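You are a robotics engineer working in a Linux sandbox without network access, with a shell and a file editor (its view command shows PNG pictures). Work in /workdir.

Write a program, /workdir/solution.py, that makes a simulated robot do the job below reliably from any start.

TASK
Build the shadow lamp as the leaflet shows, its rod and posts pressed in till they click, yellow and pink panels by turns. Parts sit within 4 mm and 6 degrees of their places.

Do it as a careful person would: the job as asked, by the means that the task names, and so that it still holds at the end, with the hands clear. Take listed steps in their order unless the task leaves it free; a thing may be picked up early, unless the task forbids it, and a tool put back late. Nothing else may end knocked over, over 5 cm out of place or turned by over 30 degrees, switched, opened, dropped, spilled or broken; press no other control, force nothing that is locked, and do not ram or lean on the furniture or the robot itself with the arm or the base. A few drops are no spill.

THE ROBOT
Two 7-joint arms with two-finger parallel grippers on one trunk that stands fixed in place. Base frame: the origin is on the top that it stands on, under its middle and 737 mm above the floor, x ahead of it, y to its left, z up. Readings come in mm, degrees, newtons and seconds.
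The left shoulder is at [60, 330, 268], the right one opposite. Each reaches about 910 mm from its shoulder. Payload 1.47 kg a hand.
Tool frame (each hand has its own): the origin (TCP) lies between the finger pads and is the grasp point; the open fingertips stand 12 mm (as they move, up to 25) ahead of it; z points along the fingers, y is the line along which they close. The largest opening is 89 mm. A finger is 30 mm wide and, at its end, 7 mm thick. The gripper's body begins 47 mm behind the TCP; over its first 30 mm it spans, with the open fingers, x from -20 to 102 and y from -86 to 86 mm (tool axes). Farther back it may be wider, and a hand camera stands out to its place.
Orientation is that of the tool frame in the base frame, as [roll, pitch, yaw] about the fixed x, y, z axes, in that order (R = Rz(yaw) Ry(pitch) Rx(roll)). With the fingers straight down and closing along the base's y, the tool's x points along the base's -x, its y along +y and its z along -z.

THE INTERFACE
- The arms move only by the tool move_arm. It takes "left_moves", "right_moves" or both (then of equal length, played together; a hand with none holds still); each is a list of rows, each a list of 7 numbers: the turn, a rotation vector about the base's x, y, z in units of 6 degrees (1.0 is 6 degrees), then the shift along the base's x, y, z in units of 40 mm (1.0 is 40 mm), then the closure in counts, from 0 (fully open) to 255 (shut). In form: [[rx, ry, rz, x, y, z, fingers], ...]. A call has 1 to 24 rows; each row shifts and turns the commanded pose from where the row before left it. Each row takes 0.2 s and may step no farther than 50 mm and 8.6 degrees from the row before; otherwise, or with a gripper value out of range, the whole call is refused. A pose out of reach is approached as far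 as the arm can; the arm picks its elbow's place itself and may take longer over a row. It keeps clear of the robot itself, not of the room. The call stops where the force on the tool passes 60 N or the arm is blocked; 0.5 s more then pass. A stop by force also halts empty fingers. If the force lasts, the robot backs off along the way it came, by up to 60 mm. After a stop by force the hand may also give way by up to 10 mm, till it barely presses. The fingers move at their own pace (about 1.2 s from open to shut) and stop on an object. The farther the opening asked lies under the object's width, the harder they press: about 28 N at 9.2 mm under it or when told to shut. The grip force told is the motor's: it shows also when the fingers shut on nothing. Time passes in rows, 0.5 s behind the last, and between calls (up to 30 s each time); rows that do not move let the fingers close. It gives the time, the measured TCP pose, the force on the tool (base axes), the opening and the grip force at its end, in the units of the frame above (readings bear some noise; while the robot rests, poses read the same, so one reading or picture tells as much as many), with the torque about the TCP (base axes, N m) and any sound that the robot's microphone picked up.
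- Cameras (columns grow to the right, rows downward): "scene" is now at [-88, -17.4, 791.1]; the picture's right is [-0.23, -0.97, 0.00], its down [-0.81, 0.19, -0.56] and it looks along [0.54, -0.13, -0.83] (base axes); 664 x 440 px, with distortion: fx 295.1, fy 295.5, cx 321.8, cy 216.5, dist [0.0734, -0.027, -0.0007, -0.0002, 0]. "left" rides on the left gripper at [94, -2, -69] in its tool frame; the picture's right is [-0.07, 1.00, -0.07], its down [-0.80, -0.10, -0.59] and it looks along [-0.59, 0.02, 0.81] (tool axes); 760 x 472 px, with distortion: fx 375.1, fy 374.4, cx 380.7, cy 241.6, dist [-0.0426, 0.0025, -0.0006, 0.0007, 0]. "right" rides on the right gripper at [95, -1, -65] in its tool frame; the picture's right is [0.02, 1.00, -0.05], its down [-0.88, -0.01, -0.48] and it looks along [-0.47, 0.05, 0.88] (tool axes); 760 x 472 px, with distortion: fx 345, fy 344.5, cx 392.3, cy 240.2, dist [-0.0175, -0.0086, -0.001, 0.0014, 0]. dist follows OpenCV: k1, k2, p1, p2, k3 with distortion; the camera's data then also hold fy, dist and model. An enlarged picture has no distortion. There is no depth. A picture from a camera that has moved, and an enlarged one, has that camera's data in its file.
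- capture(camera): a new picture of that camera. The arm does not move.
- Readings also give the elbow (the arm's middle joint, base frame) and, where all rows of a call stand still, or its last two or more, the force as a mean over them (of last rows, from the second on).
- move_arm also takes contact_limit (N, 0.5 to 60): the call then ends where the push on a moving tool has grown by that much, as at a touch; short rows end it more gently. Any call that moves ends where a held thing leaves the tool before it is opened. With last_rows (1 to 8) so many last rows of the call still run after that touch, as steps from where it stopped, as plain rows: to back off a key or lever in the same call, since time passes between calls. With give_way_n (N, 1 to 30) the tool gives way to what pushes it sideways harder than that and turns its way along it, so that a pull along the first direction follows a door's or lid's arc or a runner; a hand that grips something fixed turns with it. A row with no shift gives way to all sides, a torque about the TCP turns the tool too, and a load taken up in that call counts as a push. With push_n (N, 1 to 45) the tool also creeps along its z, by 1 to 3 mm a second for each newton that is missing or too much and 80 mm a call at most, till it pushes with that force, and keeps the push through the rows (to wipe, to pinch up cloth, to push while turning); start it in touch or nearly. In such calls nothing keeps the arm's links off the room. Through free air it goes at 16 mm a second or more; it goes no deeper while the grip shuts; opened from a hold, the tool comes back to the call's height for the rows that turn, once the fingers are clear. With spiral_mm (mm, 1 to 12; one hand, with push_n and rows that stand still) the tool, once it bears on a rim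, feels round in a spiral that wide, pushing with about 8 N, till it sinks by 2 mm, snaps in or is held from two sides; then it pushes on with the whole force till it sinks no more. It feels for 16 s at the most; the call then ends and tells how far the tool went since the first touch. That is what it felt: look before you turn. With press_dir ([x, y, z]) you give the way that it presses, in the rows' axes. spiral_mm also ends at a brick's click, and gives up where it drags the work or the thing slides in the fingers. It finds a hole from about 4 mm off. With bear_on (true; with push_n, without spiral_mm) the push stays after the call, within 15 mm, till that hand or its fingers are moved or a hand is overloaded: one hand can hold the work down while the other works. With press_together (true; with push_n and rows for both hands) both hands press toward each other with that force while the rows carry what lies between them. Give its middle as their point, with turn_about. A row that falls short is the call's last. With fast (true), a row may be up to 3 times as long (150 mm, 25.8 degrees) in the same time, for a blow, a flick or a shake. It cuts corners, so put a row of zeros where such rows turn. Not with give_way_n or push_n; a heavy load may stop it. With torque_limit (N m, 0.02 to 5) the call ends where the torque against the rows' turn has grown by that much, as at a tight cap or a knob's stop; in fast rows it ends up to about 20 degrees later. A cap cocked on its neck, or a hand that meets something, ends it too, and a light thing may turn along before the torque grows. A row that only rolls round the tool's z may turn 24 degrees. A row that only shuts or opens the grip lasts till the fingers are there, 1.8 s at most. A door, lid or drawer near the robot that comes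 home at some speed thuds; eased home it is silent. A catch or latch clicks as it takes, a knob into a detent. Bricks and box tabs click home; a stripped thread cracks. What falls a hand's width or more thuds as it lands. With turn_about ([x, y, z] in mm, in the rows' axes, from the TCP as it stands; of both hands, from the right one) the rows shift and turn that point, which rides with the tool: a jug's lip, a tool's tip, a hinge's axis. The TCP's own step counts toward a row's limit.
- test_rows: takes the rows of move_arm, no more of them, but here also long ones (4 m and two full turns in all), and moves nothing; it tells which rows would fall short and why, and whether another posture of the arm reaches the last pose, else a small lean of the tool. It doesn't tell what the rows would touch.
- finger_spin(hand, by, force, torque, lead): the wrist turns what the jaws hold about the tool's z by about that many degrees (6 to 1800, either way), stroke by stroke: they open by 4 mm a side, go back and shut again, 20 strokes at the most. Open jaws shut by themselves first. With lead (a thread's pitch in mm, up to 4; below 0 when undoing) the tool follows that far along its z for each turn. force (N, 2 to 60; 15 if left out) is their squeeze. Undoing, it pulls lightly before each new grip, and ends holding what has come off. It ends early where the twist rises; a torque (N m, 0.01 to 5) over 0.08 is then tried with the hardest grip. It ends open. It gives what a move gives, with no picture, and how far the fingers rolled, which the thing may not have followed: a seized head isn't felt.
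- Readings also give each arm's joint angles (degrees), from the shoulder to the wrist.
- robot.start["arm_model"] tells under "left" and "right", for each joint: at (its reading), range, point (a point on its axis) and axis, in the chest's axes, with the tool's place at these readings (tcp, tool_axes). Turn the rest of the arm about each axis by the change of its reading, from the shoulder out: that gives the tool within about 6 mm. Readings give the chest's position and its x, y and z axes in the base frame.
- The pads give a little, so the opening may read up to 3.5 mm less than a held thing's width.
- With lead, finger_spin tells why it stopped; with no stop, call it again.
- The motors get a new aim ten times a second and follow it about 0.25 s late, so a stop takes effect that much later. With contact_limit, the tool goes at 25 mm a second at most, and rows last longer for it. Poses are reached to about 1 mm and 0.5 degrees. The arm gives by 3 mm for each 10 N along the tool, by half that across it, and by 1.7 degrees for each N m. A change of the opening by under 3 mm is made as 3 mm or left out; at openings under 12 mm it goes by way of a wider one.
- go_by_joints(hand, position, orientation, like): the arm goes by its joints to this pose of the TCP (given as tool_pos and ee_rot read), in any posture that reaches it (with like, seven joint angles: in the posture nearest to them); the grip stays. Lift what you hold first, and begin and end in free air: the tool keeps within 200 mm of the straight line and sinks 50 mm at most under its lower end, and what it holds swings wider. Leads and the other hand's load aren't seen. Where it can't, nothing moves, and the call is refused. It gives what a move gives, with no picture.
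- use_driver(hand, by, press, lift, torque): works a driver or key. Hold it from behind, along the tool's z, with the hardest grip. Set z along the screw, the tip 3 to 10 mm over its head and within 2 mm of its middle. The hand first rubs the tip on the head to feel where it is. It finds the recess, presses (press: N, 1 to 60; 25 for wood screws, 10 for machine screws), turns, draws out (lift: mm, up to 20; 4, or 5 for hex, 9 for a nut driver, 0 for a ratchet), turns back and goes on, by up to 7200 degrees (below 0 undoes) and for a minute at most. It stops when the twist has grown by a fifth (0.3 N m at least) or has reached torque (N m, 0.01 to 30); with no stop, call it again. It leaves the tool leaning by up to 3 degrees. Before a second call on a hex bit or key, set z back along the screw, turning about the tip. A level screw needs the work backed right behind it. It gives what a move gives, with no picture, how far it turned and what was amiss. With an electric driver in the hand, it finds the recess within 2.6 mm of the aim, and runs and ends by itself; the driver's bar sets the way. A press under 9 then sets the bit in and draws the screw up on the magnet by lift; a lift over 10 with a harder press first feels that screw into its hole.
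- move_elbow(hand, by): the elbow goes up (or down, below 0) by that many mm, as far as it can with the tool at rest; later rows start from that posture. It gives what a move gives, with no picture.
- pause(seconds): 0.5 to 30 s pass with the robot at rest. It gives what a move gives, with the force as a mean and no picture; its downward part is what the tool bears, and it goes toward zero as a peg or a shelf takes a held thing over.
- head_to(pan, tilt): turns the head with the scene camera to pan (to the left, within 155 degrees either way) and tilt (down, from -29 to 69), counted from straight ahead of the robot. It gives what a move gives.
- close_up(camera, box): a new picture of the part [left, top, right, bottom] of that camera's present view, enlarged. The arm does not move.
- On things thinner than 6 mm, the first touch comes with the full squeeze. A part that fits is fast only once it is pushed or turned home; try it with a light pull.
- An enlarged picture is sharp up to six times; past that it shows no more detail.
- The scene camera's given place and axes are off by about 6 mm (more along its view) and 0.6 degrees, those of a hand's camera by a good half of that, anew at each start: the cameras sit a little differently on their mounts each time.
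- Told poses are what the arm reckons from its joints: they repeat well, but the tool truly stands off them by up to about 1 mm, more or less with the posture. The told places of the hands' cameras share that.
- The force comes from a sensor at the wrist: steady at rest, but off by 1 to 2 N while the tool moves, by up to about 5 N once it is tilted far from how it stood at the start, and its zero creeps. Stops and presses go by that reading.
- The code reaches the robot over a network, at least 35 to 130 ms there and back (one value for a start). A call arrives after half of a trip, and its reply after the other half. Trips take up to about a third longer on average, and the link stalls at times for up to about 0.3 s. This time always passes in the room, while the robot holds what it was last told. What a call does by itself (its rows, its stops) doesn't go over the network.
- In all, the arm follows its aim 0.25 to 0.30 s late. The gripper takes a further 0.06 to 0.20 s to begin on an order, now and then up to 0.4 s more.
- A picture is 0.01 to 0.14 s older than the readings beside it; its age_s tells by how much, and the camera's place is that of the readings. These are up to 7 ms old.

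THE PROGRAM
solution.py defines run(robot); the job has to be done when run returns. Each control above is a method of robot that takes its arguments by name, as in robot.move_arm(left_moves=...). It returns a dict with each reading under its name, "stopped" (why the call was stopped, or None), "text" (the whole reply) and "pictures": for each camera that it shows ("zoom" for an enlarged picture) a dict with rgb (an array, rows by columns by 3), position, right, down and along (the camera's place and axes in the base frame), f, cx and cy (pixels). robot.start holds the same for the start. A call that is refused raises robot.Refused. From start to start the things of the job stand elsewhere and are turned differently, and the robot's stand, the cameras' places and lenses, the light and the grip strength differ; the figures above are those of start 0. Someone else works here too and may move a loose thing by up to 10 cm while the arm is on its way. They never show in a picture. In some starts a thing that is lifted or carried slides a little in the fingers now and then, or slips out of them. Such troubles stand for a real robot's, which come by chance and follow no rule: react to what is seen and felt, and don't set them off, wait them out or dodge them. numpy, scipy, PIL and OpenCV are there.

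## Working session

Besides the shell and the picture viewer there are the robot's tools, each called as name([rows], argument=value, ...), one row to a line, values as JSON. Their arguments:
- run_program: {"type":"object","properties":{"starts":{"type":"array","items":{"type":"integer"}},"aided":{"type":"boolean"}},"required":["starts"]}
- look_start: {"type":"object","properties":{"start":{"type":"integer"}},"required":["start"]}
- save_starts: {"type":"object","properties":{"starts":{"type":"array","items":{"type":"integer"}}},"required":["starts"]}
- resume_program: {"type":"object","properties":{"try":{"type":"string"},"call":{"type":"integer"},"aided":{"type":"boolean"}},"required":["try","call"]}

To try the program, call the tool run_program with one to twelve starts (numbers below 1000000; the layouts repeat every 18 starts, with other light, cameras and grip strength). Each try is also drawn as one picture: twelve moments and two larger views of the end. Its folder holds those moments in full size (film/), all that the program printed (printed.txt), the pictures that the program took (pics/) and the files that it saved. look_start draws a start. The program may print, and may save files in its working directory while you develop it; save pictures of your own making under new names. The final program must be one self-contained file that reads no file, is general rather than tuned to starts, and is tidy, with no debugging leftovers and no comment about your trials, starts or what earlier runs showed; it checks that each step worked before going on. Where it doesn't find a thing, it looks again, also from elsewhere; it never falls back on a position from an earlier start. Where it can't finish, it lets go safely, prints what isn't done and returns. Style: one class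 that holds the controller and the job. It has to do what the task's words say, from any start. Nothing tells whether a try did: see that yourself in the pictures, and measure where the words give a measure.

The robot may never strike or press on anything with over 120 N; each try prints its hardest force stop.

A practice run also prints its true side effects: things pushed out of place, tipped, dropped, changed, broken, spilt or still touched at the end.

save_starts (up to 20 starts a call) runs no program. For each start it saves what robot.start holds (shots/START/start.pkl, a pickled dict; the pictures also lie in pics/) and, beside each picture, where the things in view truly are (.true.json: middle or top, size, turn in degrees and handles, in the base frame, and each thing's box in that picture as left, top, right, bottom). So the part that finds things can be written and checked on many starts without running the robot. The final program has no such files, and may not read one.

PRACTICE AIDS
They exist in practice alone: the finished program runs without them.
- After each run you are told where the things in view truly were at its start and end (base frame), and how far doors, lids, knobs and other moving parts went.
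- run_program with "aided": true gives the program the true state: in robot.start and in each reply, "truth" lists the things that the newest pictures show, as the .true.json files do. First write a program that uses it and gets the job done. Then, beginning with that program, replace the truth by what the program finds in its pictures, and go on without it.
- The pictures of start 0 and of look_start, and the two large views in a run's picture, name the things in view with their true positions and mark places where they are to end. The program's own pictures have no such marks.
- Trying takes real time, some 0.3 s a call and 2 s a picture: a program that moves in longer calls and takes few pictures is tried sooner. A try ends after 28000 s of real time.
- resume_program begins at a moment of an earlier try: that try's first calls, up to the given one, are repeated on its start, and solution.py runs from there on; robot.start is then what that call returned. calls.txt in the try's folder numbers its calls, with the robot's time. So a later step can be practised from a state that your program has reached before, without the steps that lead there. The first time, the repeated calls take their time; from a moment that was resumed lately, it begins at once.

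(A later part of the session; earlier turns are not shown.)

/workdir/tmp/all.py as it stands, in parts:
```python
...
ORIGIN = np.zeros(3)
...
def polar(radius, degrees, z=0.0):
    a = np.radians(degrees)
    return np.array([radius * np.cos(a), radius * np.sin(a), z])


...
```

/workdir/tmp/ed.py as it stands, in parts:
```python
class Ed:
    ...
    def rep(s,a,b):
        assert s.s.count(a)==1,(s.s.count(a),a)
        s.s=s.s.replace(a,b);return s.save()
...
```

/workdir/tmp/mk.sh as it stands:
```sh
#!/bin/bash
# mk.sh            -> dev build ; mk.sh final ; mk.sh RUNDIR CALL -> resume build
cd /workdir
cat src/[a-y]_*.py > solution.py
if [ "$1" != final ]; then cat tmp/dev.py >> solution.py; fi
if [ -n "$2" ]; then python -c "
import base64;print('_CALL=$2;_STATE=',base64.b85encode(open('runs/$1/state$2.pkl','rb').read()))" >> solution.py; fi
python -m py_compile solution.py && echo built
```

```bash
cd /workdir && cat src/d_robot.py src/m_control.py
```

```text
# ---------------------------------------------------------------- the robot's build

def arm_posture(shoulder, poses):
    """How an arm with its elbow up holds these tool poses."""
    x, z = poses[..., :3, 0], poses[..., :3, 2]
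    flange = poses[..., :3, 3] - 247 * z - shoulder
    forearm = unit(unit(flange * [1, 1, 0]) - 0.3 * UP)
    crank = unit(forearm - (forearm * z).sum(-1, keepdims=True) * z)
    wrist = flange - 76 * crank
    spin = np.arctan2((np.cross(x, crank) * z).sum(-1), (crank * x).sum(-1))
    return Record(stretch=np.linalg.norm(wrist, axis=-1), spin=np.degrees(spin),
                  radius=(wrist * unit(flange * [1, 1, 0])).sum(-1), bearing=bearing(flange),
                  bend=angle_between(forearm, z))


def reach_margin(shoulder, poses):
    """How far tool poses lie inside the arm's range; below zero they are outside."""
    arm = arm_posture(shoulder, poses)
    return np.min([640 - arm.stretch, arm.stretch - 190, arm.radius - 110,
                   2 * (155 - np.abs(arm.spin)), 2 * (arm.bend - 15), 2 * (135 - arm.bend)], axis=0)


def sweep(shoulder, start, goal, step):
    """Poses from start to goal, turning the way round that the last joint allows."""
    swings = [swing(-UP, pose[:3, 2]) for pose in (start, goal)]
    yaws = [bearing(rotation(-s) @ pose[:3, 0]) for s, pose in zip(swings, (start, goal))]
    shift = goal[:3, 3] - start[:3, 3]
    short = wrap(yaws[1] - yaws[0])
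    for turn in (short, short - np.copysign(360, short)):
        angle = abs(turn) + np.linalg.norm(swings[1] - swings[0])
        n = int(max(np.linalg.norm(shift) / step, angle / 8.2)) + 1
        t = np.arange(1, n + 1)[:, None] / n
        turns = rotation(swings[0] + t * (swings[1] - swings[0])) @ tool_turn(yaws[0] + t[:, 0] * turn)
        poses = frame(turns, start[:3, 3] + t * shift)
        spins = arm_posture(shoulder, np.vstack([start[None], poses])).spin
        if abs(short) < 20 or np.abs(np.diff(spins)).max() < 180:
            break
    return poses


def steps_along(poses):
    poses = np.array(poses)
    turns = turn_vector(poses[1:, :3, :3] @ np.swapaxes(poses[:-1, :3, :3], 1, 2))
    return np.c_[turns, np.diff(poses[:, :3, 3], axis=0)]


def within_reach(shoulder, poses):
    """The poses, each drawn toward the shoulder or pushed from it as far as the arm needs."""
    poses = np.array(poses)
    for _ in range(80):
        arm = arm_posture(shoulder, poses)
        way = 1.0 * ((arm.stretch < 200) | (arm.radius < 115)) - (arm.stretch > 641)
        if not way.any():
            break
        poses[..., :3, 3] += 3 * way[..., None] * about_z(arm.bearing)[..., 0]
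    return poses


def hand_boxes(opening):
    """The hand as boxes in its tool frame, fingers first: rows of middle and half size."""
    w, back = opening / 2, np.interp(opening, [45, 58, 75, 89], [0, 1.9, 6, 11.6])
    finger = [(15, w, w + 7, -19, FINGERTIP), (9.5, w + 7, w + 14, -19, 13), (10, w, w + 21, -19, -3),
              (15, w, w + 33, -36, -19), (15, w, 55 + 0.85 * w, -50, -36)]
    spans = [(-x, x, *sorted([side * y0, side * y1]), z0 - back, z1 - back)
             for x, y0, y1, z0, z1 in finger for side in (-1, 1)]
    spans += [(-24, 24, -55 - 0.7 * w, 55 + 0.7 * w, -77, -47), (-33, 33, -55, 55, -120, -77),
              (-40, 40, -55, 55, -160, -120), (-60, 0, -32, 32, -128, -83), (-55, 55, -55, 55, -340, -160),
              (66, 116, -23, 23, -112, -57), (0, 90, -20, 20, -130, -66)]
    spans = np.reshape(spans, (-1, 3, 2))
    return np.hstack([spans.mean(2), np.diff(spans)[..., 0] / 2])


def finger_solids(tool, opening):
    return solids_at(tool, np.array([block(b[:3], b[3:]) for b in hand_boxes(opening)[:8]]))


def hand_gap(poses, opening, balls):
    """The least distance, up to 40 mm, between the hand at each pose and the balls."""
    local = np.float32(apply(inverse(poses), balls[:, :3]))
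    radii = np.broadcast_to(np.float32(balls[:, 3]), local.shape[:2])
    near = (np.abs(local - np.float32([28, 0, -158])) < np.float32([128, 135, 222]) + radii[..., None]).all(2)
    gaps = np.full(near.shape, 40, np.float32)
    points, least = local[near], np.inf
    for box in np.float32(hand_boxes(opening)):
        least = np.minimum(least, ((np.abs(points - box[:3]) - box[3:]).clip(0) ** 2).sum(1))
    gaps[near] = np.sqrt(least) - radii[near]
    return gaps.min(1, initial=40)


def load_gap(poses, load, balls):
    """The least distance, up to 40 mm, between balls that ride at each pose and the fixed balls."""
    distances, nearest = cKDTree(balls[:, :3]).query(apply(poses, load[:, :3]))
    return (distances - balls[nearest, 3] - load[:, 3]).min(1).clip(None, 40)


def balls_at(pose, balls):
    return np.c_[apply(pose, balls[:, :3]), balls[:, 3]]


def ball_chain(a, b, radius, n):
    return np.c_[segment(a, b, n)[:, :3], np.full(n, radius)]


def column(shoulder):
    """Balls that cover an arm's column and, as it stands when parked, its shoulder joint."""
    axle = polar(95, 90 - np.copysign(25, shoulder[1]))
    return np.vstack([ball_chain(shoulder * [1, 1, 0], shoulder + UP * 60, 76, 16),
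                      ball_chain(shoulder - axle, shoulder + axle, 76, 8)])


# ---------------------------------------------------------------- the controller and the job

HIGH = 350
OutOfReach = OverflowError
COARSE_TO_FINE = [8, 6, 4, 3, 2, 1.4, 1, 0.7, 0.5, 0.4]

# How each kind is handled. It is gripped at the height `grip`, `ahead` of the TCP, where it is `width`
# thick, with the fingertips above `floor`. The hand measures it from `look` above that grip, clears its
# top at `clear` and draws off by `leave`. It meets its seat's rim at `entry` above the seat, is in under
# `home`, and is let go at `drop`.
HANDLING = dict(
    rod=Record(grip=107, ahead=13, floor=90, width=5.7, opening=15, look=45, clear=28, leave=45, lean=1.0,
               entry=11.4, home=5, drop=0, symmetry=15, tilts=range(-30, 31, 10), offsets=(0, -6, 6)),
    ring=Record(grip=9, ahead=18, floor=2.5, width=39.5, opening=52, look=70, clear=24, leave=95, lean=1.5,
                entry=108.6, home=60, drop=36, symmetry=15, tilts=range(-40, 41, 10), offsets=(0,)),
    drum=Record(grip=77, ahead=17, floor=70.5, width=17.3, opening=30, look=70, clear=20, leave=60, lean=0.1,
                entry=14, home=9.5, drop=0, symmetry=15, tilts=range(-20, 21, 10), offsets=(0,)),
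    post=Record(grip=131, ahead=10, floor=110, width=9.6, opening=19, look=62, clear=45, leave=62, lean=0.3,
                entry=11.4, home=5, drop=0, symmetry=15, tilts=range(-30, 31, 10), offsets=(0, -6, 6)),
    panel=Record(grip=122, ahead=12, floor=104, width=4, opening=15, look=54, clear=36, leave=66, lean=0.1,
                 entry=13.3, home=4, drop=0, symmetry=180, tilts=range(-35, 36, 5), offsets=(0, -8, 8)),
    roof=Record(grip=41, ahead=15, floor=31, width=21.2, opening=34, look=90, clear=28, leave=80, lean=0.1,
                entry=13.5, home=3, drop=0, symmetry=60, tilts=range(-20, 21, 10), offsets=(0,)))


def gripped(kind, pose, height):
    """A part's pose in the tool frame once the closing pads have centred and squared it."""
    pivot = apply(pose, UP * height)
    if kind == 'panel':
        turn = rotation(swing(pose[:3, 1], pose[:3, 1] * [0, 1, 0]))
    else:
        turn = rotation(swing(pose[:3, 2], pose[:3, 2] * [1, 0, 1]))
    return frame(turn, pivot * [1, 0, 1]) @ shifted(pose, -pivot)


class LampBuilder:
    def __init__(self, robot):
        self.robot, self.reply = robot, robot.start
        chest = np.array(robot.start['chest position'])
        self.shoulder = {hand: chest + robot.start['arm_model'][hand]['point'][0] for hand in HANDS}
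        self.closure = {hand: 0 for hand in HANDS}
        self.correction = {hand: np.eye(4) for hand in HANDS}
        self.camera = {hand: make_view(robot.start['pictures'][hand]) for hand in HANDS}
        for hand, camera in self.camera.items():
            camera.pose = inverse(self.pose(hand)) @ camera.pose
        self.fixtures = np.vstack([ball_chain(ORIGIN, UP * 800, 65, 30), *map(column, self.shoulder.values())])
        self.leaflet = np.zeros((0, 4))
        self.loose, self.built, self.holders, self.failures = [], [], [], []
        self.base = self.board = self.shapes = self.size = self.busy = self.load = self.attempt = None
        self.clicked = False

    # ------------------------------------------------------------ moving

    def pose(self, hand):
        turn = Rotation.from_euler('xyz', self.reply[hand + '_ee_rot'], degrees=True)
        return frame(turn.as_matrix(), self.reply[hand + '_tool_pos'])

    def force(self, hand):
        return np.array(self.reply[hand + '_force'])

    def width(self, hand):
        return self.reply[hand + '_grip_width']

    def require(self, condition, trouble, kind=RuntimeError):
        if not condition:
            raise kind(trouble)

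    def rows(self, hand, steps):
        return [[*map(float, np.divide(step, [6, 6, 6, 40, 40, 40])), self.closure[hand]] for step in steps]

    def send(self, hand, steps, **limits):
        """Plays steps (turn in degrees, shift in mm); False if something stopped them."""
        rows = self.rows(hand, steps)
        for i in range(0, len(rows), 24):
            self.reply = self.robot.move_arm(**{hand + '_moves': rows[i:i + 24]}, **limits)
            self.clicked |= any(sound in str(self.reply.get('heard')) for sound in ('snap', 'click'))
            if self.reply['stopped']:
                return False
        return True

    def move(self, hand, *goals, step=46, rest=0, **limits):
        path = [self.pose(hand)]
        for goal in goals:
            path += list(sweep(self.shoulder[hand], path[-1], goal, step))
        return self.send(hand, steps_along(path + path[-1:] * rest), **limits)

    def check_reach(self, hand, *goals):
        path = [self.pose(hand)]
        for goal in goals:
            path += list(sweep(self.shoulder[hand], path[-1], goal, 25))
        reply = self.robot.test_rows(**{hand + '_moves': self.rows(hand, steps_along(path))})
        self.require('fall short' not in reply['text'], 'the arm does not reach there', OutOfReach)

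    def grip(self, hand, opening):
        self.closure[hand] = int(np.clip(round((89.6 - opening) / 0.351), 0, 255))
        self.send(hand, np.zeros((2, 6)))

    def is_at(self, hand, goal, tolerance=4):
        error = inverse(goal) @ self.pose(hand)
        return max(np.linalg.norm(error[:3, 3]), 2 * np.linalg.norm(turn_vector(error[:3, :3]))) < tolerance

    def swing_to(self, hand, goal, swivel=0):
        """Goes by the joints to a pose high above the work, ending with the elbow up."""
        arm, side = arm_posture(self.shoulder[hand], goal), 1 if hand == 'right' else -1
        lean = np.interp(arm.stretch, [250, 640], [-60, 30])
        like = [side * arm.bearing + swivel, lean, -0.7 * swivel, 90 - lean, -0.5 * swivel, arm.bend + 15, -side * arm.spin]
        angles = Rotation.from_matrix(goal[:3, :3]).as_euler('xyz', degrees=True)
        try:
            self.reply = self.robot.go_by_joints(hand=hand, position=goal[:3, 3].tolist(),
                                                 orientation=angles.tolist(), like=list(map(float, like)))
        except self.robot.Refused:
            self.move(hand, *self.leg(hand, self.pose(hand), goal))

    def leg(self, hand, start, goal):
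        return within_reach(self.shoulder[hand], sweep(self.shoulder[hand], start, goal, 36))

    def obstacles(self, skip=None):
        things = [p for p in self.loose + self.built + self.holders + [self.base] if p and p is not skip]
        return np.vstack([self.fixtures, self.leaflet] + [balls_at(p.pose, p.shape.balls) for p in things])

    def route(self, hand, goal):
        """Poses that lead up, across at the lowest clear height, and down to the goal."""
        start, balls = self.pose(hand), self.obstacles()
        load = self.load and balls_at(self.load.held, self.load.shape.balls)
        for height in np.arange(min(HIGH, max(start[2, 3], goal[2, 3])), HIGH + 70, 15):
            a, b = at_least(start, height), at_least(goal, height)
            across = within_reach(self.shoulder[hand], [a, *sweep(self.shoulder[hand], a, b, 12)])
            if ((load is None or load_gap(across, load, balls).min() > 22)
                    and hand_gap(across, self.width(hand), balls).min() > 14):
                break
        legs = [self.leg(hand, p, q) for p, q in ((start, a), (a, b), (b, goal)) if not np.allclose(p, q)]
        return [pose for leg in legs for pose in (*leg, leg[-1], leg[-1])][:-2] + [goal]

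    def travel(self, hand, goal):
        if self.busy not in (None, hand):
            self.park(self.busy)
        self.busy, start = hand, self.pose(hand)
        spin = np.ptp(arm_posture(self.shoulder[hand], np.array([start, goal])).spin)
        if not self.load and (spin > 50 or abs(self.reply[hand + '_joint angles'][2]) > 35):
            self.move(hand, *self.leg(hand, start, at_least(start, HIGH)))
            self.swing_to(hand, within_reach(self.shoulder[hand], at_least(goal, HIGH)))
        self.require(self.move(hand, *self.route(hand, goal), rest=1), 'the arm was stopped on its way')
        if not self.is_at(hand, goal):
            self.move(hand, goal, rest=1)
        self.require(self.is_at(hand, goal), 'the arm fell short', OutOfReach)

    def park(self, hand):
        outward = 25 if hand == 'left' else -25
        self.move(hand, *self.leg(hand, self.pose(hand), at_least(self.pose(hand), HIGH + 20)))
        self.swing_to(hand, frame(tool_turn(outward), self.shoulder[hand] * [1, 1, 0] + polar(270, outward, 400)), 55)
        self.busy = None

    # ------------------------------------------------------------ looking

    def look(self, hand, points=None, margin=12):
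        """A picture from the hand, enlarged to what surrounds the points if there are any."""
        tool, camera = self.pose(hand), self.camera[hand]
        if points is None:
            picture = self.robot.capture(camera=hand)['pictures'][hand]
        else:
            around = np.reshape(points, (-1, 1, 3)) + margin * np.vstack([np.eye(3), -np.eye(3)])
            size = np.array(camera.image.shape[1::-1])
            pixels = project(camera, apply(inverse(tool), around.reshape(-1, 3))).clip(0, size)
            half = size / 2 * np.clip((np.ptp(pixels, axis=0) / size).max(), 0.2, 0.9)
            middle = np.clip((pixels.min(0) + pixels.max(0)) / 2, half, size - half)
            box = [int(v) for v in (*(middle - half), *(middle + half))]
            picture = self.robot.close_up(camera=hand, box=box)['pictures']['zoom']
        return make_view(picture, self.correction[hand], finger_solids(tool, self.width(hand)))

    def go_and_see(self, hand, target, earlier, distance=400):
        """Takes a picture of the target from another side than the earlier views did."""
        eye, shoulder = self.camera[hand].pose[:3, 3], self.shoulder[hand]
        turns = tool_turn(*combinations(range(0, 360, 15), range(-15, 50, 10)))
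        poses = frame(turns, target - turns @ (eye + distance * unit(np.array([-0.35, 0, 1]))))
        poses = poses[(reach_margin(shoulder, poses) > 15) & (poses[:, 2, 3] > (360 if self.load else 315))]
        self.require(len(poses), 'there is no place to look from')
        sights = apply(poses, eye) - target
        novelty = np.min([angle_between(sights, view.pose[:3, 3] - target) for view in earlier]
                         + [np.full(len(poses), 40)], axis=0)
        merit = (novelty - 0.6 * np.abs(angle_between(sights, UP) - 22)
                 - 0.03 * np.abs(arm_posture(shoulder, poses).spin) + hand_gap(poses, 89, self.fixtures))
        self.travel(hand, poses[merit.argmax()])
        return self.look(hand)

    def nearer_hand(self, target):
        if self.load:
            return self.busy
        return min(HANDS, key=lambda hand: abs(np.linalg.norm((target - self.shoulder[hand])[:2]) - 440))

    def correct_camera(self, hand, by, views):
        self.correction[hand] = self.correction[hand] @ by
        for view in views + [self.camera[hand]]:
            view.pose = view.pose @ by

    def calibrate(self, hand, target):
        """Finds how the camera truly sits, by its own fingers and by the base seen from four sides."""
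        camera, views, close = self.camera[hand], [], []
        for _ in range(4):
            views.append(self.go_and_see(hand, target + UP * 30, views))
            close.append(self.look(hand, target + UP * 20, 130))
        fingers = best(fit(fingers_shape(self.width(hand)), frame(place=guess),
                           [Record(**{**vars(view), 'pose': camera.pose, 'solids': camera.solids}) for view in views],
                           [0.2, 0.2, 0.2, 5, 5, 6], COARSE_TO_FINE[2:] + [0.25], anchor=camera.pose)
                       for guess in (ORIGIN, [4, 0, 4], [-4, 0, -4], [0, 5, 0], [0, -5, 0]))
        self.require(fingers.support > 0.5, 'the camera does not see its fingers')
        self.correct_camera(hand, inverse(fingers.pose @ camera.pose) @ camera.pose, views + close)
        base = best(fit(SHAPES['base'], frame(about_z(15 * i), target), [view], [0.01, 0.01, 10, 15, 15, 15],
                        [12] + COARSE_TO_FINE[:7]) for view in close[:2] for i in range(4))
        base = fit(SHAPES['base'], base.pose, close, [0.003, 0.003, 5, 15, 15, 15, 4], COARSE_TO_FINE,
                   pivot=apply(inverse(camera.pose), UP * 8))
        self.require(base.support > 0.55, 'the base was not found')
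        self.correct_camera(hand, base.seat, views)
        return base, views

    def find_workplace(self):
        """Finds the board, the base and the kit's size; gives the views that were taken for it."""
        middle, self.board = find_board(make_view(self.robot.capture(camera='scene')['pictures']['scene']))
        nearer = self.nearer_hand(middle)
        bases, views = zip(*[self.calibrate(hand, middle) for hand in sorted(HANDS, key=nearer.__eq__)])
        self.size = np.mean([base.size for base in bases])
        self.shapes = {kind: scaled(shape, self.size) for kind, shape in SHAPES.items()}
        self.base = Record(kind='base', shape=self.shapes['base'], pose=bases[-1].pose)
        self.board = shifted(self.board, np.mean([base.pose[:3, 3] for base in bases], axis=0) - middle)
        return views[0] + views[1]

    def views_of(self, target, count=4):
        views = []
        for _ in range(count):
            views.append(self.go_and_see(self.nearer_hand(target), target, views))
        return views
```

```bash
cd /workdir && cat src/n_survey.py src/p_job.py
```

```text
    def find_parts(self, views):
        """Finds the base in the views and, unless a part is in the hand, all that is still loose."""
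        x, y = np.meshgrid(np.arange(-430, 430, CELL), np.arange(-240, 240, CELL))
        grid = apply(self.board, np.dstack([x, y, 0 * x]))
        colours = top_view(views, grid + UP * 10)
        if not len(self.leaflet):
            self.find_leaflet(colours)
        if not self.load:
            self.loose, self.holders = [], []
        for kind, (count, least) in list(KIT.items())[:1 if self.load else None]:
            count -= sum(part.kind == kind for part in self.built)
            found = self.candidates(kind, views, grid, colours) if count else []
            for _ in range(count):
                found = [part for part in found if self.is_free(part)]
                for part in found:
                    part.support = own_support(part, views, self.loose)
                if not found or best(found).support < least:
                    break
                if kind == 'base':
                    self.set_base(best(found).pose)
                else:
                    (self.holders if kind == 'holder' else self.loose).append(best(found))
        for part in self.loose:
            part.name = part.kind
            if part.kind == 'panel':
                part.name = 'pink panel' if pinkness(part, views, self.others(part)) > 0.7 else 'yellow panel'

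    def candidates(self, kind, views, grid, colours):
        shape, leeway, reaches = self.shapes[kind], [0.1, 0.1, 3, 2, 2, 0.3], [2, 1.2, 0.6]
        guesses = standing_guesses(kind, shape, self.size, views, self.board, grid)
        if kind == 'ring':
            guesses = ring_guesses(guesses, colours, self.board, grid)
            leeway, reaches = [6, 6, 0.1, 4, 4, 3], [4, 3] + reaches
        parts = [Record(kind=kind, shape=shape, pose=pose) for pose in guesses]
        parts = [part for part in parts if self.is_free(part)]
        for part in parts:
            found = fit(shape, part.pose, nearest_views(views, part.pose[:3, 3] + UP * 50, 9), leeway, reaches)
            part.pose, part.support = found.pose, found.support
        parts.sort(key=lambda part: -part.support)
        return [part for i, part in enumerate(parts)
                if all(np.linalg.norm(part.pose - better.pose) > 2 for better in parts[:i])]

    def find_leaflet(self, colours):
        """The leaflet leans away from that long side of the board beyond which there is most paper."""
        paper = np.percentile(colours.min(2) ** 2 / (colours.max(2) + 1), 75, axis=1)
        side = 1 if paper[-30:].mean() > paper[:30].mean() else -1
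        x, z = combinations(range(-300, 301, 20), range(0, 261, 20))
        y = side * (BOARD[1] + 5 + 0.5 * z)
        self.leaflet = balls_at(self.board, np.c_[x, y, z, np.full(len(x), 18)])

    def is_free(self, part):
        """Whether a supposed part stands clear of the base and of those that are already found."""
        known = self.holders if part.kind == 'holder' else self.loose
        return part.kind == 'base' or (np.linalg.norm((part.pose - self.base.pose)[:2, 3]) > 80
                                       and not any(overlap(part, other) for other in known))

    def others(self, part):
        return [other for other in self.loose + self.built if other is not part]

    def set_base(self, pose):
        """Takes a new pose of the base, with its corners counted as before; what is built goes along."""
        turned = bearing(pose[:3, 0]) - bearing(self.base.pose[:3, 0])
        self.base.pose = pose @ frame(about_z(wrap(turned, 60) - turned))
        for part in self.built:
            part.pose = self.base.pose @ part.seat

    # ------------------------------------------------------------ choosing a grip

    def grips(self, part):
        """The ways to hold a part: its pose in the tool frame, and what speaks against each."""
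        rule = HANDLING[part.kind]
        for tilt, offset in zip(*combinations(rule.tilts, rule.offsets)):
            turn = tool_turn(0, tilt)
            tool = frame(turn, [offset, 0, rule.grip * self.size] - turn @ UP * rule.ahead)
            lowest = apply(tool, [[-15, 0, FINGERTIP], [15, 0, FINGERTIP]])[:, 2].min()
            yield inverse(raised(tool, max(0, rule.floor * self.size - lowest))), 0.2 * abs(tilt) + 0.3 * abs(offset)

    def rate(self, part, pose, held):
        """Tool poses that hold a part at this pose, all round it, and their cost for each hand."""
        rule = HANDLING[part.kind]
        tools = pose @ frame(about_z(np.arange(0, 360, rule.symmetry))) @ inverse(held)
        balls = self.obstacles(skip=part)
        balls = balls[(np.linalg.norm(balls[:, :2] - pose[:2, 3], axis=1) < 330)
                      & (balls[:, 2] > tools[:, 2, 3].min() - 60)]
        gap = hand_gap(tools, rule.opening, balls)
        gap = np.minimum(gap, apply(tools, [116, 0, -57])[:, 2] - self.board[2, 3] - 35)
        cost = 0.25 * (14 - gap).clip(0) ** 2 + 0.1 * (25 - gap).clip(0) + 300 * (2 - gap).clip(0)
        if len(balls):
            for height in (0, 0.5 * rule.grip):
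                sight = ball_chain([92, 0, -66], apply(held, UP * height), 0, 20)[:16]
                cost += 0.2 * (12 - load_gap(tools, sight, balls)).clip(0, 15)
        costs = {}
        for hand, shoulder in self.shoulder.items():
            margin = np.minimum.reduce([reach_margin(shoulder, raised(tools, z)) + z / 8 for z in (0, 160)])
            costs[hand] = (cost + 0.1 * (40 - margin).clip(0) + 20 * (-margin).clip(0)
                           + 0.02 * np.abs(arm_posture(shoulder, tools).spin))
        for hand, tool in self.failures:
            costs[hand] += 25 * np.exp(-(((tools - tool) / [0.6, 0.6, 0.6, 40]) ** 2).sum((1, 2)))
        return tools, costs

    def ends(self, part, seats, held):
        lift = HANDLING[part.kind].drop
        return [(seat, *self.rate(part, raised(self.base.pose @ seat, lift), held)) for seat in seats]

    def plan(self, parts, seats):
        """Chooses part, hand and grasp so that the hand has most room and reach at both ends."""
        choice = Record(cost=np.inf)
        for held, bias in sorted(self.grips(parts[0]), key=lambda grip: grip[1]):
            if bias > choice.cost:
                break
            ends = self.ends(parts[0], seats, held)
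            for part in parts:
                picks, first = self.rate(part, part.pose, held)
                for (_, places, second), hand in itertools.product(ends, HANDS):
                    spins = [arm_posture(self.shoulder[hand], tools).spin for tools in (picks, places)]
                    cost = (np.add.outer(first[hand], second[hand]) + bias + 2 * (hand != self.busy)
                            + 0.02 * np.abs(np.subtract.outer(*spins))).min(1)
                    if cost.min() < choice.cost:
                        choice = Record(cost=cost.min(), part=part, hand=hand,
                                        grasp=inverse(part.pose) @ picks[cost.argmin()])
        self.require(choice.cost < 400, 'no hand can get at it')
        return choice.hand, choice.part, choice.grasp

    def choose_seat(self, hand, part, seats):
        """Chooses the held part's seat and how far it is turned in it."""
        options, shoulder = [], self.shoulder[hand]
        for seat, tools, costs in self.ends(part, seats, part.held):
            turning = arm_posture(shoulder, tools).spin - arm_posture(shoulder, self.pose(hand)).spin
            cost = costs[hand] + 0.02 * np.abs(turning)
            options.append((cost.min(), seat, cost.argmin() * HANDLING[part.kind].symmetry))
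        _, part.seat, part.turned = min(options, key=lambda option: option[0])

    # ------------------------------------------------------------ picking up

    def settle(self, hand, goal, point=ORIGIN, tolerance=0.35):
        """Moves to a pose, then nudges until the point that rides with the tool is where it should be."""
        self.require(self.move(hand, goal, step=12, rest=1), 'the hand met something')
        for _ in range(4):
            error = apply(goal, point) - apply(self.pose(hand), point)
            if np.linalg.norm(error * [1, 1, 0.3]) < tolerance:
                break
            self.send(hand, [[0, 0, 0, *error], np.zeros(6)])

    def sight_part(self, hand, part):
        """Measures a loose part from close above."""
        view = self.look(hand, apply(part.pose, part.shape.edges[:, :3]))
        lean = HANDLING[part.kind].lean
        found = fit(part.shape, part.pose, [view], [lean, lean, 1, 2.5, 2.5, 0.5], COARSE_TO_FINE[3:] + [0.3],
                    self.others(part) + self.holders)
        self.require(found.support > 0.4, 'it is not where it was')
        part.pose = found.pose

    def pick(self, hand, part, grasp):
        rule = HANDLING[part.kind]
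        self.attempt = hand, part.pose @ grasp
        above = raised(part.pose @ grasp, rule.look)
        if part.kind == 'panel':
            beside = above @ frame(place=[[0, -35, 0], [0, 35, 0]])
            above = beside[np.minimum(reach_margin(self.shoulder[hand], beside) + 20,
                                      hand_gap(beside, rule.opening, self.obstacles())).argmax()]
        self.grip(hand, rule.opening)
        self.travel(hand, within_reach(self.shoulder[hand], above))
        self.sight_part(hand, part)
        tool = part.pose @ grasp
        self.check_reach(hand, raised(tool, rule.look - 8), tool)
        self.move(hand, raised(tool, rule.look - 8))
        self.settle(hand, raised(tool, rule.clear), UP * 15, 0.7)
        self.require(self.move(hand, raised(tool, 2), step=5, contact_limit=4), 'the fingers met something')
        self.settle(hand, tool, UP * 15, 0.5)
        held = inverse(self.pose(hand)) @ part.pose
        self.grip(hand, 0)
        self.require(self.holds(hand, part), 'the fingers missed it')
        part.held = gripped(part.kind, held, rule.grip * self.size)
        self.load, self.loose = part, [other for other in self.loose if other is not part]
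        self.move(hand, raised(self.pose(hand), 12), step=6)

    def holds(self, hand, part):
        return abs(self.width(hand) + 0.5 - HANDLING[part.kind].width * self.size) < 2

    # ------------------------------------------------------------ putting in

    def tool_for(self, part, offset=ORIGIN):
        """The tool's pose that brings the held part to its seat plus the offset."""
        return self.base.pose @ part.seat @ frame(about_z(part.turned), offset) @ inverse(part.held)

    def height_over_seat(self, hand, part):
        return (self.pose(hand) @ part.held - self.base.pose @ part.seat)[2, 3]

    def sight_seat(self, hand, part):
        """Measures the part in the fingers, which may have slid, and the base in the same pictures."""
        tool, seat = self.pose(hand), self.base.pose @ part.seat
        views = [self.look(hand), self.look(hand, tool[:3, 3], 28),
                 self.look(hand, apply(seat, UP * 20), 45) if part.kind in STICKS + ('panel',)
                 else self.look(hand, self.base.pose[:3, 3], 100)]
        found = fit_in_hand(part.shape, tool, part.held, views, self.built)
        self.require(found.support > 0.35, 'it has shifted in the fingers')
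        part.pose, part.held = found.pose, inverse(tool) @ found.pose
        found = fit(self.base.shape, self.base.pose, views[::2], [0.003, 0.003, 1, 2, 2, 0.3],
                    COARSE_TO_FINE[3:] + [0.3], self.others(None) + [part])
        self.require(found.support > 0.5, 'the base is not where it was')
        self.set_base(found.pose)

    def lower(self, hand, part, aside):
        """Lowers the held part from its seat's rim; if it jams just inside, rocks it to and fro."""
        rule = HANDLING[part.kind]
        depth = rule.drop or -1.5
        self.move(hand, self.tool_for(part, aside + UP * depth), step=3, contact_limit=4)
        for way in (1, -1, -1, 1):
            height = self.height_over_seat(hand, part)
            if not rule.home < height < rule.entry * self.size - 0.3:
                break
            self.send(hand, [[0, 0, 0, 0, 0, -1.5]] + [[0, 0, 0.25 * way, 0, 0, -0.3]] * 6, contact_limit=8)
            self.move(hand, raised(self.pose(hand), depth - self.height_over_seat(hand, part)), step=3,
                      contact_limit=4)

    def insert(self, hand, part):
        """Lowers the held part into its seat; where it meets the rim, looks anew and tries round about."""
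        rule = HANDLING[part.kind]
        entry = UP * rule.entry * self.size
        hover = entry + [0, -10.5 * (part.kind == 'panel'), 22]
        self.travel(hand, self.tool_for(part, hover))
        for aside in [ORIGIN, ORIGIN] + [polar(1.5, a) for a in (0, 180, 90, 270)]:
            self.sight_seat(hand, part)
            self.check_reach(hand, self.tool_for(part, UP * rule.drop))
            self.move(hand, self.tool_for(part, hover - UP * 6), self.tool_for(part, aside + entry + UP * 16))
            if self.move(hand, self.tool_for(part, aside + entry + UP * 3), step=5, contact_limit=4):
                self.settle(hand, self.tool_for(part, aside + entry + UP * 2.5), part.held[:3, 3])
                self.lower(hand, part, aside)
            self.require(self.holds(hand, part), 'it slipped out')
            height = self.height_over_seat(hand, part)
            if height < rule.home:
                return
            self.move(hand, raised(self.pose(hand), hover[2] + 4 - height), step=12, rest=1)
            self.move(hand, self.tool_for(part, hover + UP * 4), rest=1)
        self.require(False, 'it does not go in')

    def press(self, hand, limit, depth):
        """Pushes straight down in small steps until the part clicks or the force is reached."""
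        start, idle, gone = self.pose(hand), self.force(hand), np.zeros(3)
        for _ in range(30):
            load, moved = self.force(hand) - idle, (self.pose(hand) - start)[:3, 3]
            if self.clicked or load[2] > limit or moved[2] < -depth:
                break
            step = np.append(0.15 * load[:2] - moved[:2], -2.0)
            gone += step
            if not self.send(hand, [[0, 0, 0, *step]]):
                return
        if gone.any():
            self.send(hand, [[0, 0, 0, *-gone / 4]] * 4)

    def press_on_tip(self, hand, part):
        """Presses a rod or post that stands in its socket home with the shut fingertips."""
        tip = apply(part.pose, UP * part.shape.edges[:, 2].max())
        turn = tool_turn(bearing(self.pose(hand)[:3, 0]))
        goal = frame(turn, tip + UP * (FINGERTIP + 3))
        self.grip(hand, 0)
        self.move(hand, raised(goal, 8))
        self.settle(hand, goal, UP * FINGERTIP, 0.5)
        self.press(hand, 48, 16)
        self.move(hand, raised(goal, 20))

    def place(self, hand, part, seats):
        rule = HANDLING[part.kind]
        self.choose_seat(hand, part, seats)
        self.attempt, self.clicked = (hand, self.tool_for(part)), False
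        self.insert(hand, part)
        if part.kind in STICKS:
            self.press(hand, 6, 3)
        self.let_go(hand)
        self.sight_built(hand, part)
        if part.kind in STICKS and not self.clicked:
            self.press_on_tip(hand, part)
            self.require(self.clicked, 'it did not click')
        self.built.append(part)
        self.set_base(self.base.pose)

    def let_go(self, hand):
        rule, self.load = HANDLING[self.load.kind], None
        self.grip(hand, rule.opening)
        self.move(hand, *self.leg(hand, self.pose(hand), raised(self.pose(hand), rule.leave)))

    def sight_built(self, hand, part):
        seat = self.base.pose @ part.seat
        view = self.look(hand, apply(seat, part.shape.edges[:, :3]))
        found = fit(part.shape, seat, [view], [2, 2, 1, 0.5, 0.5, 2], COARSE_TO_FINE[3:], self.built + [self.base])
        self.require(found.support > 0.3, 'it does not sit in its place')
        part.pose = found.pose

    # ------------------------------------------------------------ the job

    def survey(self, views=()):
        spots = [0] if self.load else [-230, 230] if views else [-230, 0, 230]
        zones = [apply(self.board, [x, 0, 70]) for x in spots]
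        zones.sort(key=lambda zone: self.nearer_hand(zone) != self.busy)
        self.find_parts(list(views) + [view for zone in zones for view in self.views_of(zone)])

    def steps(self):
        """The leaflet's steps: the name of the part and its seats, in the base's frame."""
        def seats(height, radius=0.0, angles=(-90,)):
            return [frame(about_z(a + 90), self.size * polar(radius, a, height)) for a in angles]
        return [('rod', seats(11.8)), ('ring', seats(23.3)), ('drum', seats(61)),
                ('post', seats(11.8, 75, range(0, 360, 60))),
                ('yellow panel', seats(11.8, 64.95, range(30, 360, 120))),
                ('pink panel', seats(11.8, 64.95, range(90, 360, 120))), ('roof', seats(155.8))]

    def vacant(self, seats):
        return [seat for seat in seats if not any(np.allclose(seat, part.seat) for part in self.built)]

    def build_one(self, name, seats):
        if not self.load:
            parts = [part for part in self.loose if part.name == name]
            self.require(parts, 'it was not found')
            self.pick(*self.plan(parts, seats))
        self.place(self.busy, self.load, seats)

    def recover(self):
        """After a mishap: frees the hand, unless it still has its part, and looks over the board again."""
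        hand = self.busy
        self.send(hand, np.zeros((3, 6)))
        if self.load and not self.holds(hand, self.load):
            self.load = None
        if not self.load and self.closure[hand] == 255:
            self.grip(hand, self.width(hand) + 12)
        self.survey()

    def assemble(self):
        for name, seats in self.steps():
            mishaps, upset = 0, False
            while self.vacant(seats):
                try:
                    if upset:
                        self.recover()
                    self.attempt, upset = None, False
                    self.build_one(name, self.vacant(seats))
                except (RuntimeError, OutOfReach) as trouble:
                    upset = not isinstance(trouble, OutOfReach)
                    mishaps += 1 if upset else 0.25
                    self.failures += [self.attempt] if self.attempt else []
                    self.require(mishaps < 3, f'{name}: {trouble}')

    def run(self):
        for hand in HANDS:
            self.park(hand)
        self.survey(self.find_workplace())
        self.assemble()
        self.park(self.busy)


def run(robot):
    LampBuilder(robot).run()
```

```bash
cd /workdir; cat tmp/dev.py tmp/lib.py tmp/ed.py; cat tmp/t10.py tmp/t11.py; ls runs
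```

```text
# ======================= development hooks (not part of the final program)
import pickle,time,sys,traceback,base64,zlib
np.set_printoptions(suppress=True,precision=1,linewidth=200)
_T0=time.time();_G=Record(n=0,b=None,out=open('log.txt','w'),truth=None,pic=0)
def log(*a): print(f'[{_G.n}]',*a,file=_G.out,flush=True)
class _Proxy:
    def __init__(s,r): s.r=r;s.start=r.start;s.Refused=r.Refused
    def __getattr__(s,k):
        def call(**kw):
            _G.n+=1
            try: o=getattr(s.r,k)(**kw)
            except s.Refused as e: log('REFUSED',k,e);raise
            if (o.get('stopped') and 'as much as was asked' not in o['stopped']) or o.get('heard'): log('  ev',str(o.get('stopped'))[:110],'|',o.get('heard'))
            _watch(o)
            if k in('capture','close_up'): _G.truth=o.get('truth');_G.pic=_G.n
            return o
        return call
def _things(T): return [] if not T else T['things'] if isinstance(T,dict) else T
def _watch(o):
    b=_G.b;T=_things(o.get('truth'))
    if not T or b is None or not getattr(b,'busy',None) or b.busy+'_tool_pos' not in o: return
    tool=frame(Rotation.from_euler('xyz',o[b.busy+'_ee_rot'],degrees=True).as_matrix(),o[b.busy+'_tool_pos'])
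    _G.hist.append((_G.n,o['time_s'],b.busy,tool,o[b.busy+'_grip_width'],b.load and b.load.kind,[(t['name'],t['centre'],t.get('tilt')) for t in T if 'centre' in t]))
    if b.load:
        c=apply(tool@b.load.held,UP*b.load.shape.edges[:,2].max()/2);T=[t for t in T if b.load.kind in t['name']]
        if not T: return
        t=min(T,key=lambda t:np.linalg.norm(c-t['centre']));rel=apply(inverse(tool),t['centre'])
        if np.linalg.norm(c-t['centre'])>45: return
        if _G.rel is not None and np.linalg.norm(rel-_G.rel)>2.5: log('  SLID',b.load.kind,rel-_G.rel,'tilt',t['tilt']);_G.rel=None
        if _G.rel is None: _G.rel=rel
    else: _G.rel=None
_G.rel=None;_G.hist=[]
def _six(T): return np.r_[turn_vector(T[:3,:3]),T[:3,3]]
def _true(shape,pose):
    T=_G.truth
    if not T: return ''
    T=T['things'] if isinstance(T,dict) else T
    kind=[k for k,s in _G.b.shapes.items() if s is shape]
    T=[t for t in T if kind and kind[0] in t['name']]
    if not T: return ''
    c=apply(pose,UP*(shape.edges[:,2].max()+5.7*(kind[0]=='ring'))/2);t=min(T,key=lambda t:np.linalg.norm(c-t['centre']))
    return f"est-true {c-t['centre']} tilt {angle_between(pose[:3,2],UP):.1f}/{t['tilt']}"
_fit=fit
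def fit(shape,pose,views,leeway,reaches,others=(),**kw):
    r=_fit(shape,pose,views,leeway,reaches,others,**kw);f=sys._getframe(1)
    while f.f_code.co_name in('<genexpr>','best'): f=f.f_back
    who=f.f_code.co_name
    if who not in('calibrate','candidates','fit_in_hand'): _note(who,r,shape,pose,views,leeway,reaches,others,kw)
    return r
_fih=fit_in_hand
def fit_in_hand(shape,tool,held,views,others):
    r=_fih(shape,tool,held,views,others);_note('hand',r,shape,tool@held,views,None,None,others,dict(anchor=tool@frame(place=UP*12)));return r
def _note(who,r,shape,pose,views,leeway,reaches,others,kw):
    if 1:
        A=kw.get('anchor');kind=[k for k,s in _G.b.shapes.items() if s is shape]
        d=_six(inverse(A)@r.pose@inverse(pose)@A) if A is not None else np.r_[turn_vector(r.pose[:3,:3]@pose[:3,:3].T),(r.pose-pose)[:3,3]]
        log('  fit',who,*kind,f'sup {r.support:.2f} n {r.count} strain {r.strain:.1f} d',d,_true(shape,r.pose))
        for v in views:
            P=apply(r.pose,outline(shape,apply(inverse(r.pose),v.pose[:3,3]))[:,:3]);P=P[in_sight(v,P,others)]
            _G.marks.setdefault(getattr(v,'n',0),[]).append(np.float32(project(v,P)))
        _G.fits.append(dict(n=_G.n,who=who,kind=kind,size=_G.b.size,pose=pose,views=[getattr(v,'n',0) for v in views],leeway=leeway,reaches=reaches,others=[(o.kind,o.pose) for o in others],kw=kw,out=r.pose,truth=_G.truth))
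_G.marks={};_G.fits=[];_G.views={}
class Dev(LampBuilder):
    def look(s,hand,*a,**k):
        v=super().look(hand,*a,**k);v.n=_G.n;v.truth=_things(_G.truth);_G.views[v.n]=Record(**{**vars(v),'image':None,'blurred':{},'tool':s.pose(hand)});return v
    def calibrate(s,hand,target):
        b,v=super().calibrate(hand,target);c=s.correction[hand];s.info[hand]=(b,c);log('cal',hand,b.pose[:3,3],round(b.size,4),round(b.support,2),_six(c).round(2).tolist());return b,v
    def find_parts(s,views):
        V=[Record(**{**vars(v),'blurred':{}}) for v in views]
        pickle.dump(dict(V=V,info=s.info,base=s.base.pose,board=s.board,size=s.size,built=[(p.kind,p.seat) for p in s.built],leaflet=s.leaflet),open('log.pkl' if not len(s.leaflet) else f'survey{_G.n}.pkl','wb'))
        super().find_parts(views);log('found',' '.join(f'{p.name[:3]}{p.support*100:.0f}@{p.pose[0,3]:.0f},{p.pose[1,3]:.0f}'+('L' if p.pose[2,2]<.9 else '') for p in s.loose),'holders',len(s.holders))
    def plan(s,parts,seats):
        st={k:v for k,v in vars(s).items() if k not in('robot','reply')};st['camera']={h:Record(**{**vars(c),'blurred':{},'image':c.image*0}) for h,c in s.camera.items()}
        open(f'state{_G.n}.pkl','wb').write(zlib.compress(pickle.dumps(st)))
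        t=time.time();h,p,g=super().plan(parts,seats);a=p.pose@g;sh=s.shoulder[h];op=HANDLING[p.kind].opening
        log('PLAN',p.name,p.pose[:3,3],h,f'tilt {90-angle_between(a[:3,0],UP):.0f} spin {arm_posture(sh,a).spin:.0f} gap {hand_gap(a[None],op,s.obstacles(p))[0]:.1f} reach {reach_margin(sh,a):.0f} {time.time()-t:.0f}s t={s.reply["time_s"]:.0f} real={time.time()-_T0:.0f}');return h,p,g
    def choose_seat(s,h,p,seats):
        super().choose_seat(h,p,seats);a=s.tool_for(p,UP*HANDLING[p.kind].drop);sh=s.shoulder[h]
        log(f'  seat spin {arm_posture(sh,a).spin:.0f} gap {hand_gap(a[None],HANDLING[p.kind].opening,s.obstacles(p))[0]:.1f} reach {reach_margin(sh,a):.0f}')
    def require(s,c,t,*a):
        if not c: log('FAIL',t)
        super().require(c,t,*a)
    def travel(s,hand,goal,*a,**k):
        try: return super().travel(hand,goal,*a,**k)
        finally:
            if s.loose or s.built: log('  at',goal[:3,3],'err',_six(inverse(goal)@s.pose(hand)),'J',np.round(s.reply[hand+'_joint angles']).astype(int),'w',s.width(hand))
    def send(s,hand,steps,**k):
        ok=super().send(hand,steps,**k);f=sys._getframe(1)
        if f.f_code.co_name=='move': f=f.f_back
        who=f.f_code.co_name;p=s.load
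        if who=='lower' or (who=='press' and len(steps)==1 and (s.clicked or s.force(hand)[2]>30)) or (not ok):
            rel=(inverse(s.base.pose@p.seat)@s.pose(hand)@p.held)[:3,3] if p and hasattr(p,'seat') else s.pose(hand)[:3,3]
            log('   ',who,rel,'F',s.force(hand),'w',s.width(hand),'' if ok else 'STOP')
        return ok
def run(robot):
    r=_Proxy(robot)
    try:
        if '_STATE' in globals():
            b=_G.b=Dev.__new__(Dev);vars(b).update(pickle.loads(zlib.decompress(base64.b85decode(_STATE))));b.robot=r;b.reply=r.start;_G.n=_CALL;b.assemble()
        else:
            b=_G.b=Dev(r);b.info={};b.run()
    except Exception:
        log(traceback.format_exc());print(traceback.format_exc()[-300:])
    pickle.dump(dict(marks=_G.marks,fits=_G.fits,views=_G.views,hist=_G.hist),open('marks.pkl','wb'))
    print('built',len(b.built),'fails',open('log.txt').read().count('FAIL'),'real',round(time.time()-_T0))
import glob,json,pickle,time,sys,os
os.environ['OPENBLAS_NUM_THREADS']='1'
_s=''.join(open(f).read() for f in sorted(glob.glob('/workdir/src/[a-y]_*.py')));open('/workdir/tmp/all.py','w').write(_s);exec(compile(_s,'/workdir/tmp/all.py','exec'))
np.set_printoptions(suppress=True,precision=2,linewidth=170)
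def draw(view,items,k=1,others=()):
    im=cv2.resize(view.image[...,::-1].copy(),None,fx=2,fy=2)
    for shape,pose,*c in items:
        P=apply(pose,outline(shape,apply(inverse(pose),view.pose[:3,3]))[:,:3]);P=P[in_sight(view,P,others)]
        for x in project(view,P): cv2.circle(im,(int((x[0]*2+.5)*16),int((x[1]*2+.5)*16)),20,c[0] if c else (255,255,0),-1,cv2.LINE_AA,4)
    return cv2.resize(im,(int(760*k),int(472*k)),interpolation=cv2.INTER_AREA)
def sheet(ims,cols=2,out='tmp/a.png'):
    ims=list(ims)
    while len(ims)%cols: ims.append(ims[0]*0)
    cv2.imwrite(out,np.vstack([np.hstack(ims[i:i+cols]) for i in range(0,len(ims),cols)]))
def truth(start): return json.load(open(f'shots/{start%18}/pics/000_scene.true.json'))['things']
def data(st):
    return pickle.load(open(sorted(glob.glob(f'runs/*_start{st}/log.pkl'))[-1],'rb'))
def offline(st):
    L=data(st);b=LampBuilder(Record(start=pickle.load(open(f'shots/{st%18}/start.pkl','rb'))))
    b.size=L['size'];b.board=L['board'];b.shapes={k:scaled(s,b.size) for k,s in SHAPES.items()};b.base=Record(kind='base',shape=b.shapes['base'],pose=L['base'])
    return b,L['V']
def scene(f):
    L=pickle.load(open(f,'rb'));st=int(f.split('_start')[1].split('/')[0]);b=LampBuilder(Record(start=pickle.load(open(f'shots/{st%18}/start.pkl','rb'))))
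    b.size=L['size'];b.board=L['board'];b.shapes={k:scaled(s,b.size) for k,s in SHAPES.items()};b.base=Record(kind='base',shape=b.shapes['base'],pose=L['base'])
    b.built=[Record(kind=k,name=k,seat=s,shape=b.shapes[k],pose=L['base']@s) for k,s in L.get('built',[])]
    T={}
    for v in L['V']:
        for t in getattr(v,'truth',[]): T[(t['name'],tuple(t['centre']))]=t
    return b,L['V'],list(T.values())
class Ed:
    def __init__(s,f): s.f=f if '/' in f else __import__('glob').glob(f'/workdir/src/{f}_*.py')[0];s.s=open(s.f).read()
    def rep(s,a,b):
        assert s.s.count(a)==1,(s.s.count(a),a)
        s.s=s.s.replace(a,b);return s.save()
    def span(s,a,z,b):
        assert s.s.count(a)==1,(s.s.count(a),a)
        i=s.s.index(a);j=s.s.index(z,i+1) if z else len(s.s);s.s=s.s[:i]+b+s.s[j:];return s.save()
    def save(s): open(s.f,'w').write(s.s);return s
exec(open('/workdir/tmp/lib.py').read())
IM=[]
for f in sys.argv[1:]:
    b,V,T=scene(glob.glob('runs/*'+f+'*.pkl')[0]);t=time.time();b.find_parts(V);t1=time.time()
    lines=straight_edges(V,b.board,np.vstack([b.obstacles(),b.leaflet[b.leaflet[:,2]>50]+[0,0,0,30]]));print(f,len(lines),f'{t1-t:.0f}s {time.time()-t1:.0f}s')
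    for kind in ('drum','panel','post','rod'):
        miss=KIT[kind][0]-sum(p.kind==kind for p in b.loose+b.built)
        if not miss: continue
        t=time.time();sh=b.shapes[kind];G=fallen_guesses(kind,sh,lines,V);t1=time.time();mid=UP*sh.edges[:,2].max()/2
        P=[Record(kind=kind,shape=sh,i=i,pose=fit(sh,g,nearest_views(V,apply(g,mid),8),[3,3,6,3,3,4],[3,2,1.2,0.6],b.loose+b.built,anchor=g@frame(place=mid)).pose) for i,g in enumerate(G)]
        out=[]
        for k in range(miss+2):
            P=[p for p in P if all(load_gap(p.pose[None],p.shape.balls,balls_at(o.pose,o.shape.balls))[0]>-(3 if kind in STICKS else 6.5) for o in b.loose+b.built)]
            if not P: break
            for p in P: p.support=own_support(p,V,b.loose+b.built)
            p=best(P);c=apply(p.pose,mid);d=min([np.linalg.norm(c-t['centre']) for t in T if kind in t['name']]+[999])
            out.append(f'#{p.i} {p.support:.2f} d{d:.0f} t{angle_between(p.pose[:3,2],UP):.0f}'+(f'@{c.round()}' if d>5 and k<miss else ''))
            if k<miss and p.support>.3: b.loose.append(p)
            else: P.remove(p) if 0 else None;P=[q for q in P if q is not p]
        print(' ',kind,miss,f'{t1-t:.0f}+{time.time()-t1:.0f}s',' | '.join(out))
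    ims=[]
    for v in (V[0],V[4],V[9]):
        im=draw(v,[(p.shape,p.pose) for p in b.loose if p.pose[2,2]<.9])
        for k,l in enumerate(project(v,lines)): cv2.line(im,*[tuple(int(c) for c in q) for q in l.clip(-3000,3000)],(0,255,0) if k<100 else (255,0,0),1)
        IM.append(cv2.resize(im,None,fx=.7,fy=.7,interpolation=cv2.INTER_AREA))
sheet(IM,3)
exec(open('/workdir/tmp/lib.py').read())
def stand(L=18,a=2.2,w=7,h=20):
    E=[segment([-L,s*y,h],[L,s*y,h],8) for y in (a,w) for s in(-1,1)]+[segment([x,s*a,h],[x,s*w,h],3) for x in(-L,L) for s in(-1,1)]+[segment([x,y,2],[x,y,h],3) for x in(-L,L) for y in(-w,w)]
    return merged(slab([0,0,h/2],[L,w,h/2]),edges=np.vstack(E))
b,V,T=scene(glob.glob('runs/014_start3/survey7*.pkl')[0])
x, y = np.meshgrid(np.arange(-430, 430, CELL), np.arange(-240, 240, CELL));grid = apply(b.board, np.dstack([x, y, 0 * x]))
sh=stand();F=level_edges(V,grid,20);poses=frame(about_z(np.arange(0,180,4)));E=sh.edges[sh.edges[:,2]>19]
G=peaks(b.board,grid,poses,[matched(F,E,p) for p in poses],200);G=[g for g in G if g[0,3]>640 and abs(apply(inverse(b.board),g[:3,3])[1])<140];G=[G[i] for i in distinct(np.array(G)[:,:3,3],25,6)]
print(np.array(G)[:,:3,3])
def sc(**k):
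    R=[fit(scaled(stand(**k),b.size),g,nearest_views(V,g[:3,3],6),[.01,.01,3,2,2,.01],[2,1.2,.6]) for g in G[:5]];return np.mean([r.support for r in R])
P=dict(L=18,a=2.2,w=7,h=20)
for it in range(2):
  for k,vs in dict(h=range(14,29,2),w=np.arange(5,9.1,.5),L=range(14,23),a=(1.5,2,2.5,3,3.5)).items():
    r=[sc(**{**P,k:v}) for v in vs];P[k]=list(vs)[int(np.argmax(r))];print(k,P[k],np.round(r,2))
002_start1
003_start0
004_start0
006_start0
007_start0
008_start0
009_start3
009_start4
010_start0
010_start1
011_start12
011_start13
011_start23
011_start6
012_start0
012_start1
013_start0
014_start0
014_start1
014_start2
014_start3
015_start1
015_start4
015_start7
016_start0
016_start4
017_start11
017_start5
017_start8
017_start9
```

```bash
cd /workdir && cp -r src bak/src_018 && python - <<'E'
exec(open('tmp/ed.py').read())
Ed('p').rep("for aside in [ORIGIN, ORIGIN] + [polar(1.5, a) for a in (0, 180, 90, 270)]:","for aside in [ORIGIN, ORIGIN] + [polar(1.2, a) for a in (180, 0, 90, 270)]:")
E
tmp/mk.sh; df -h /workdir | tail -1; du -sh runs
```

```text
built
/dev/vda        252G  2.9G   79G   4% /
1.3G	runs
```

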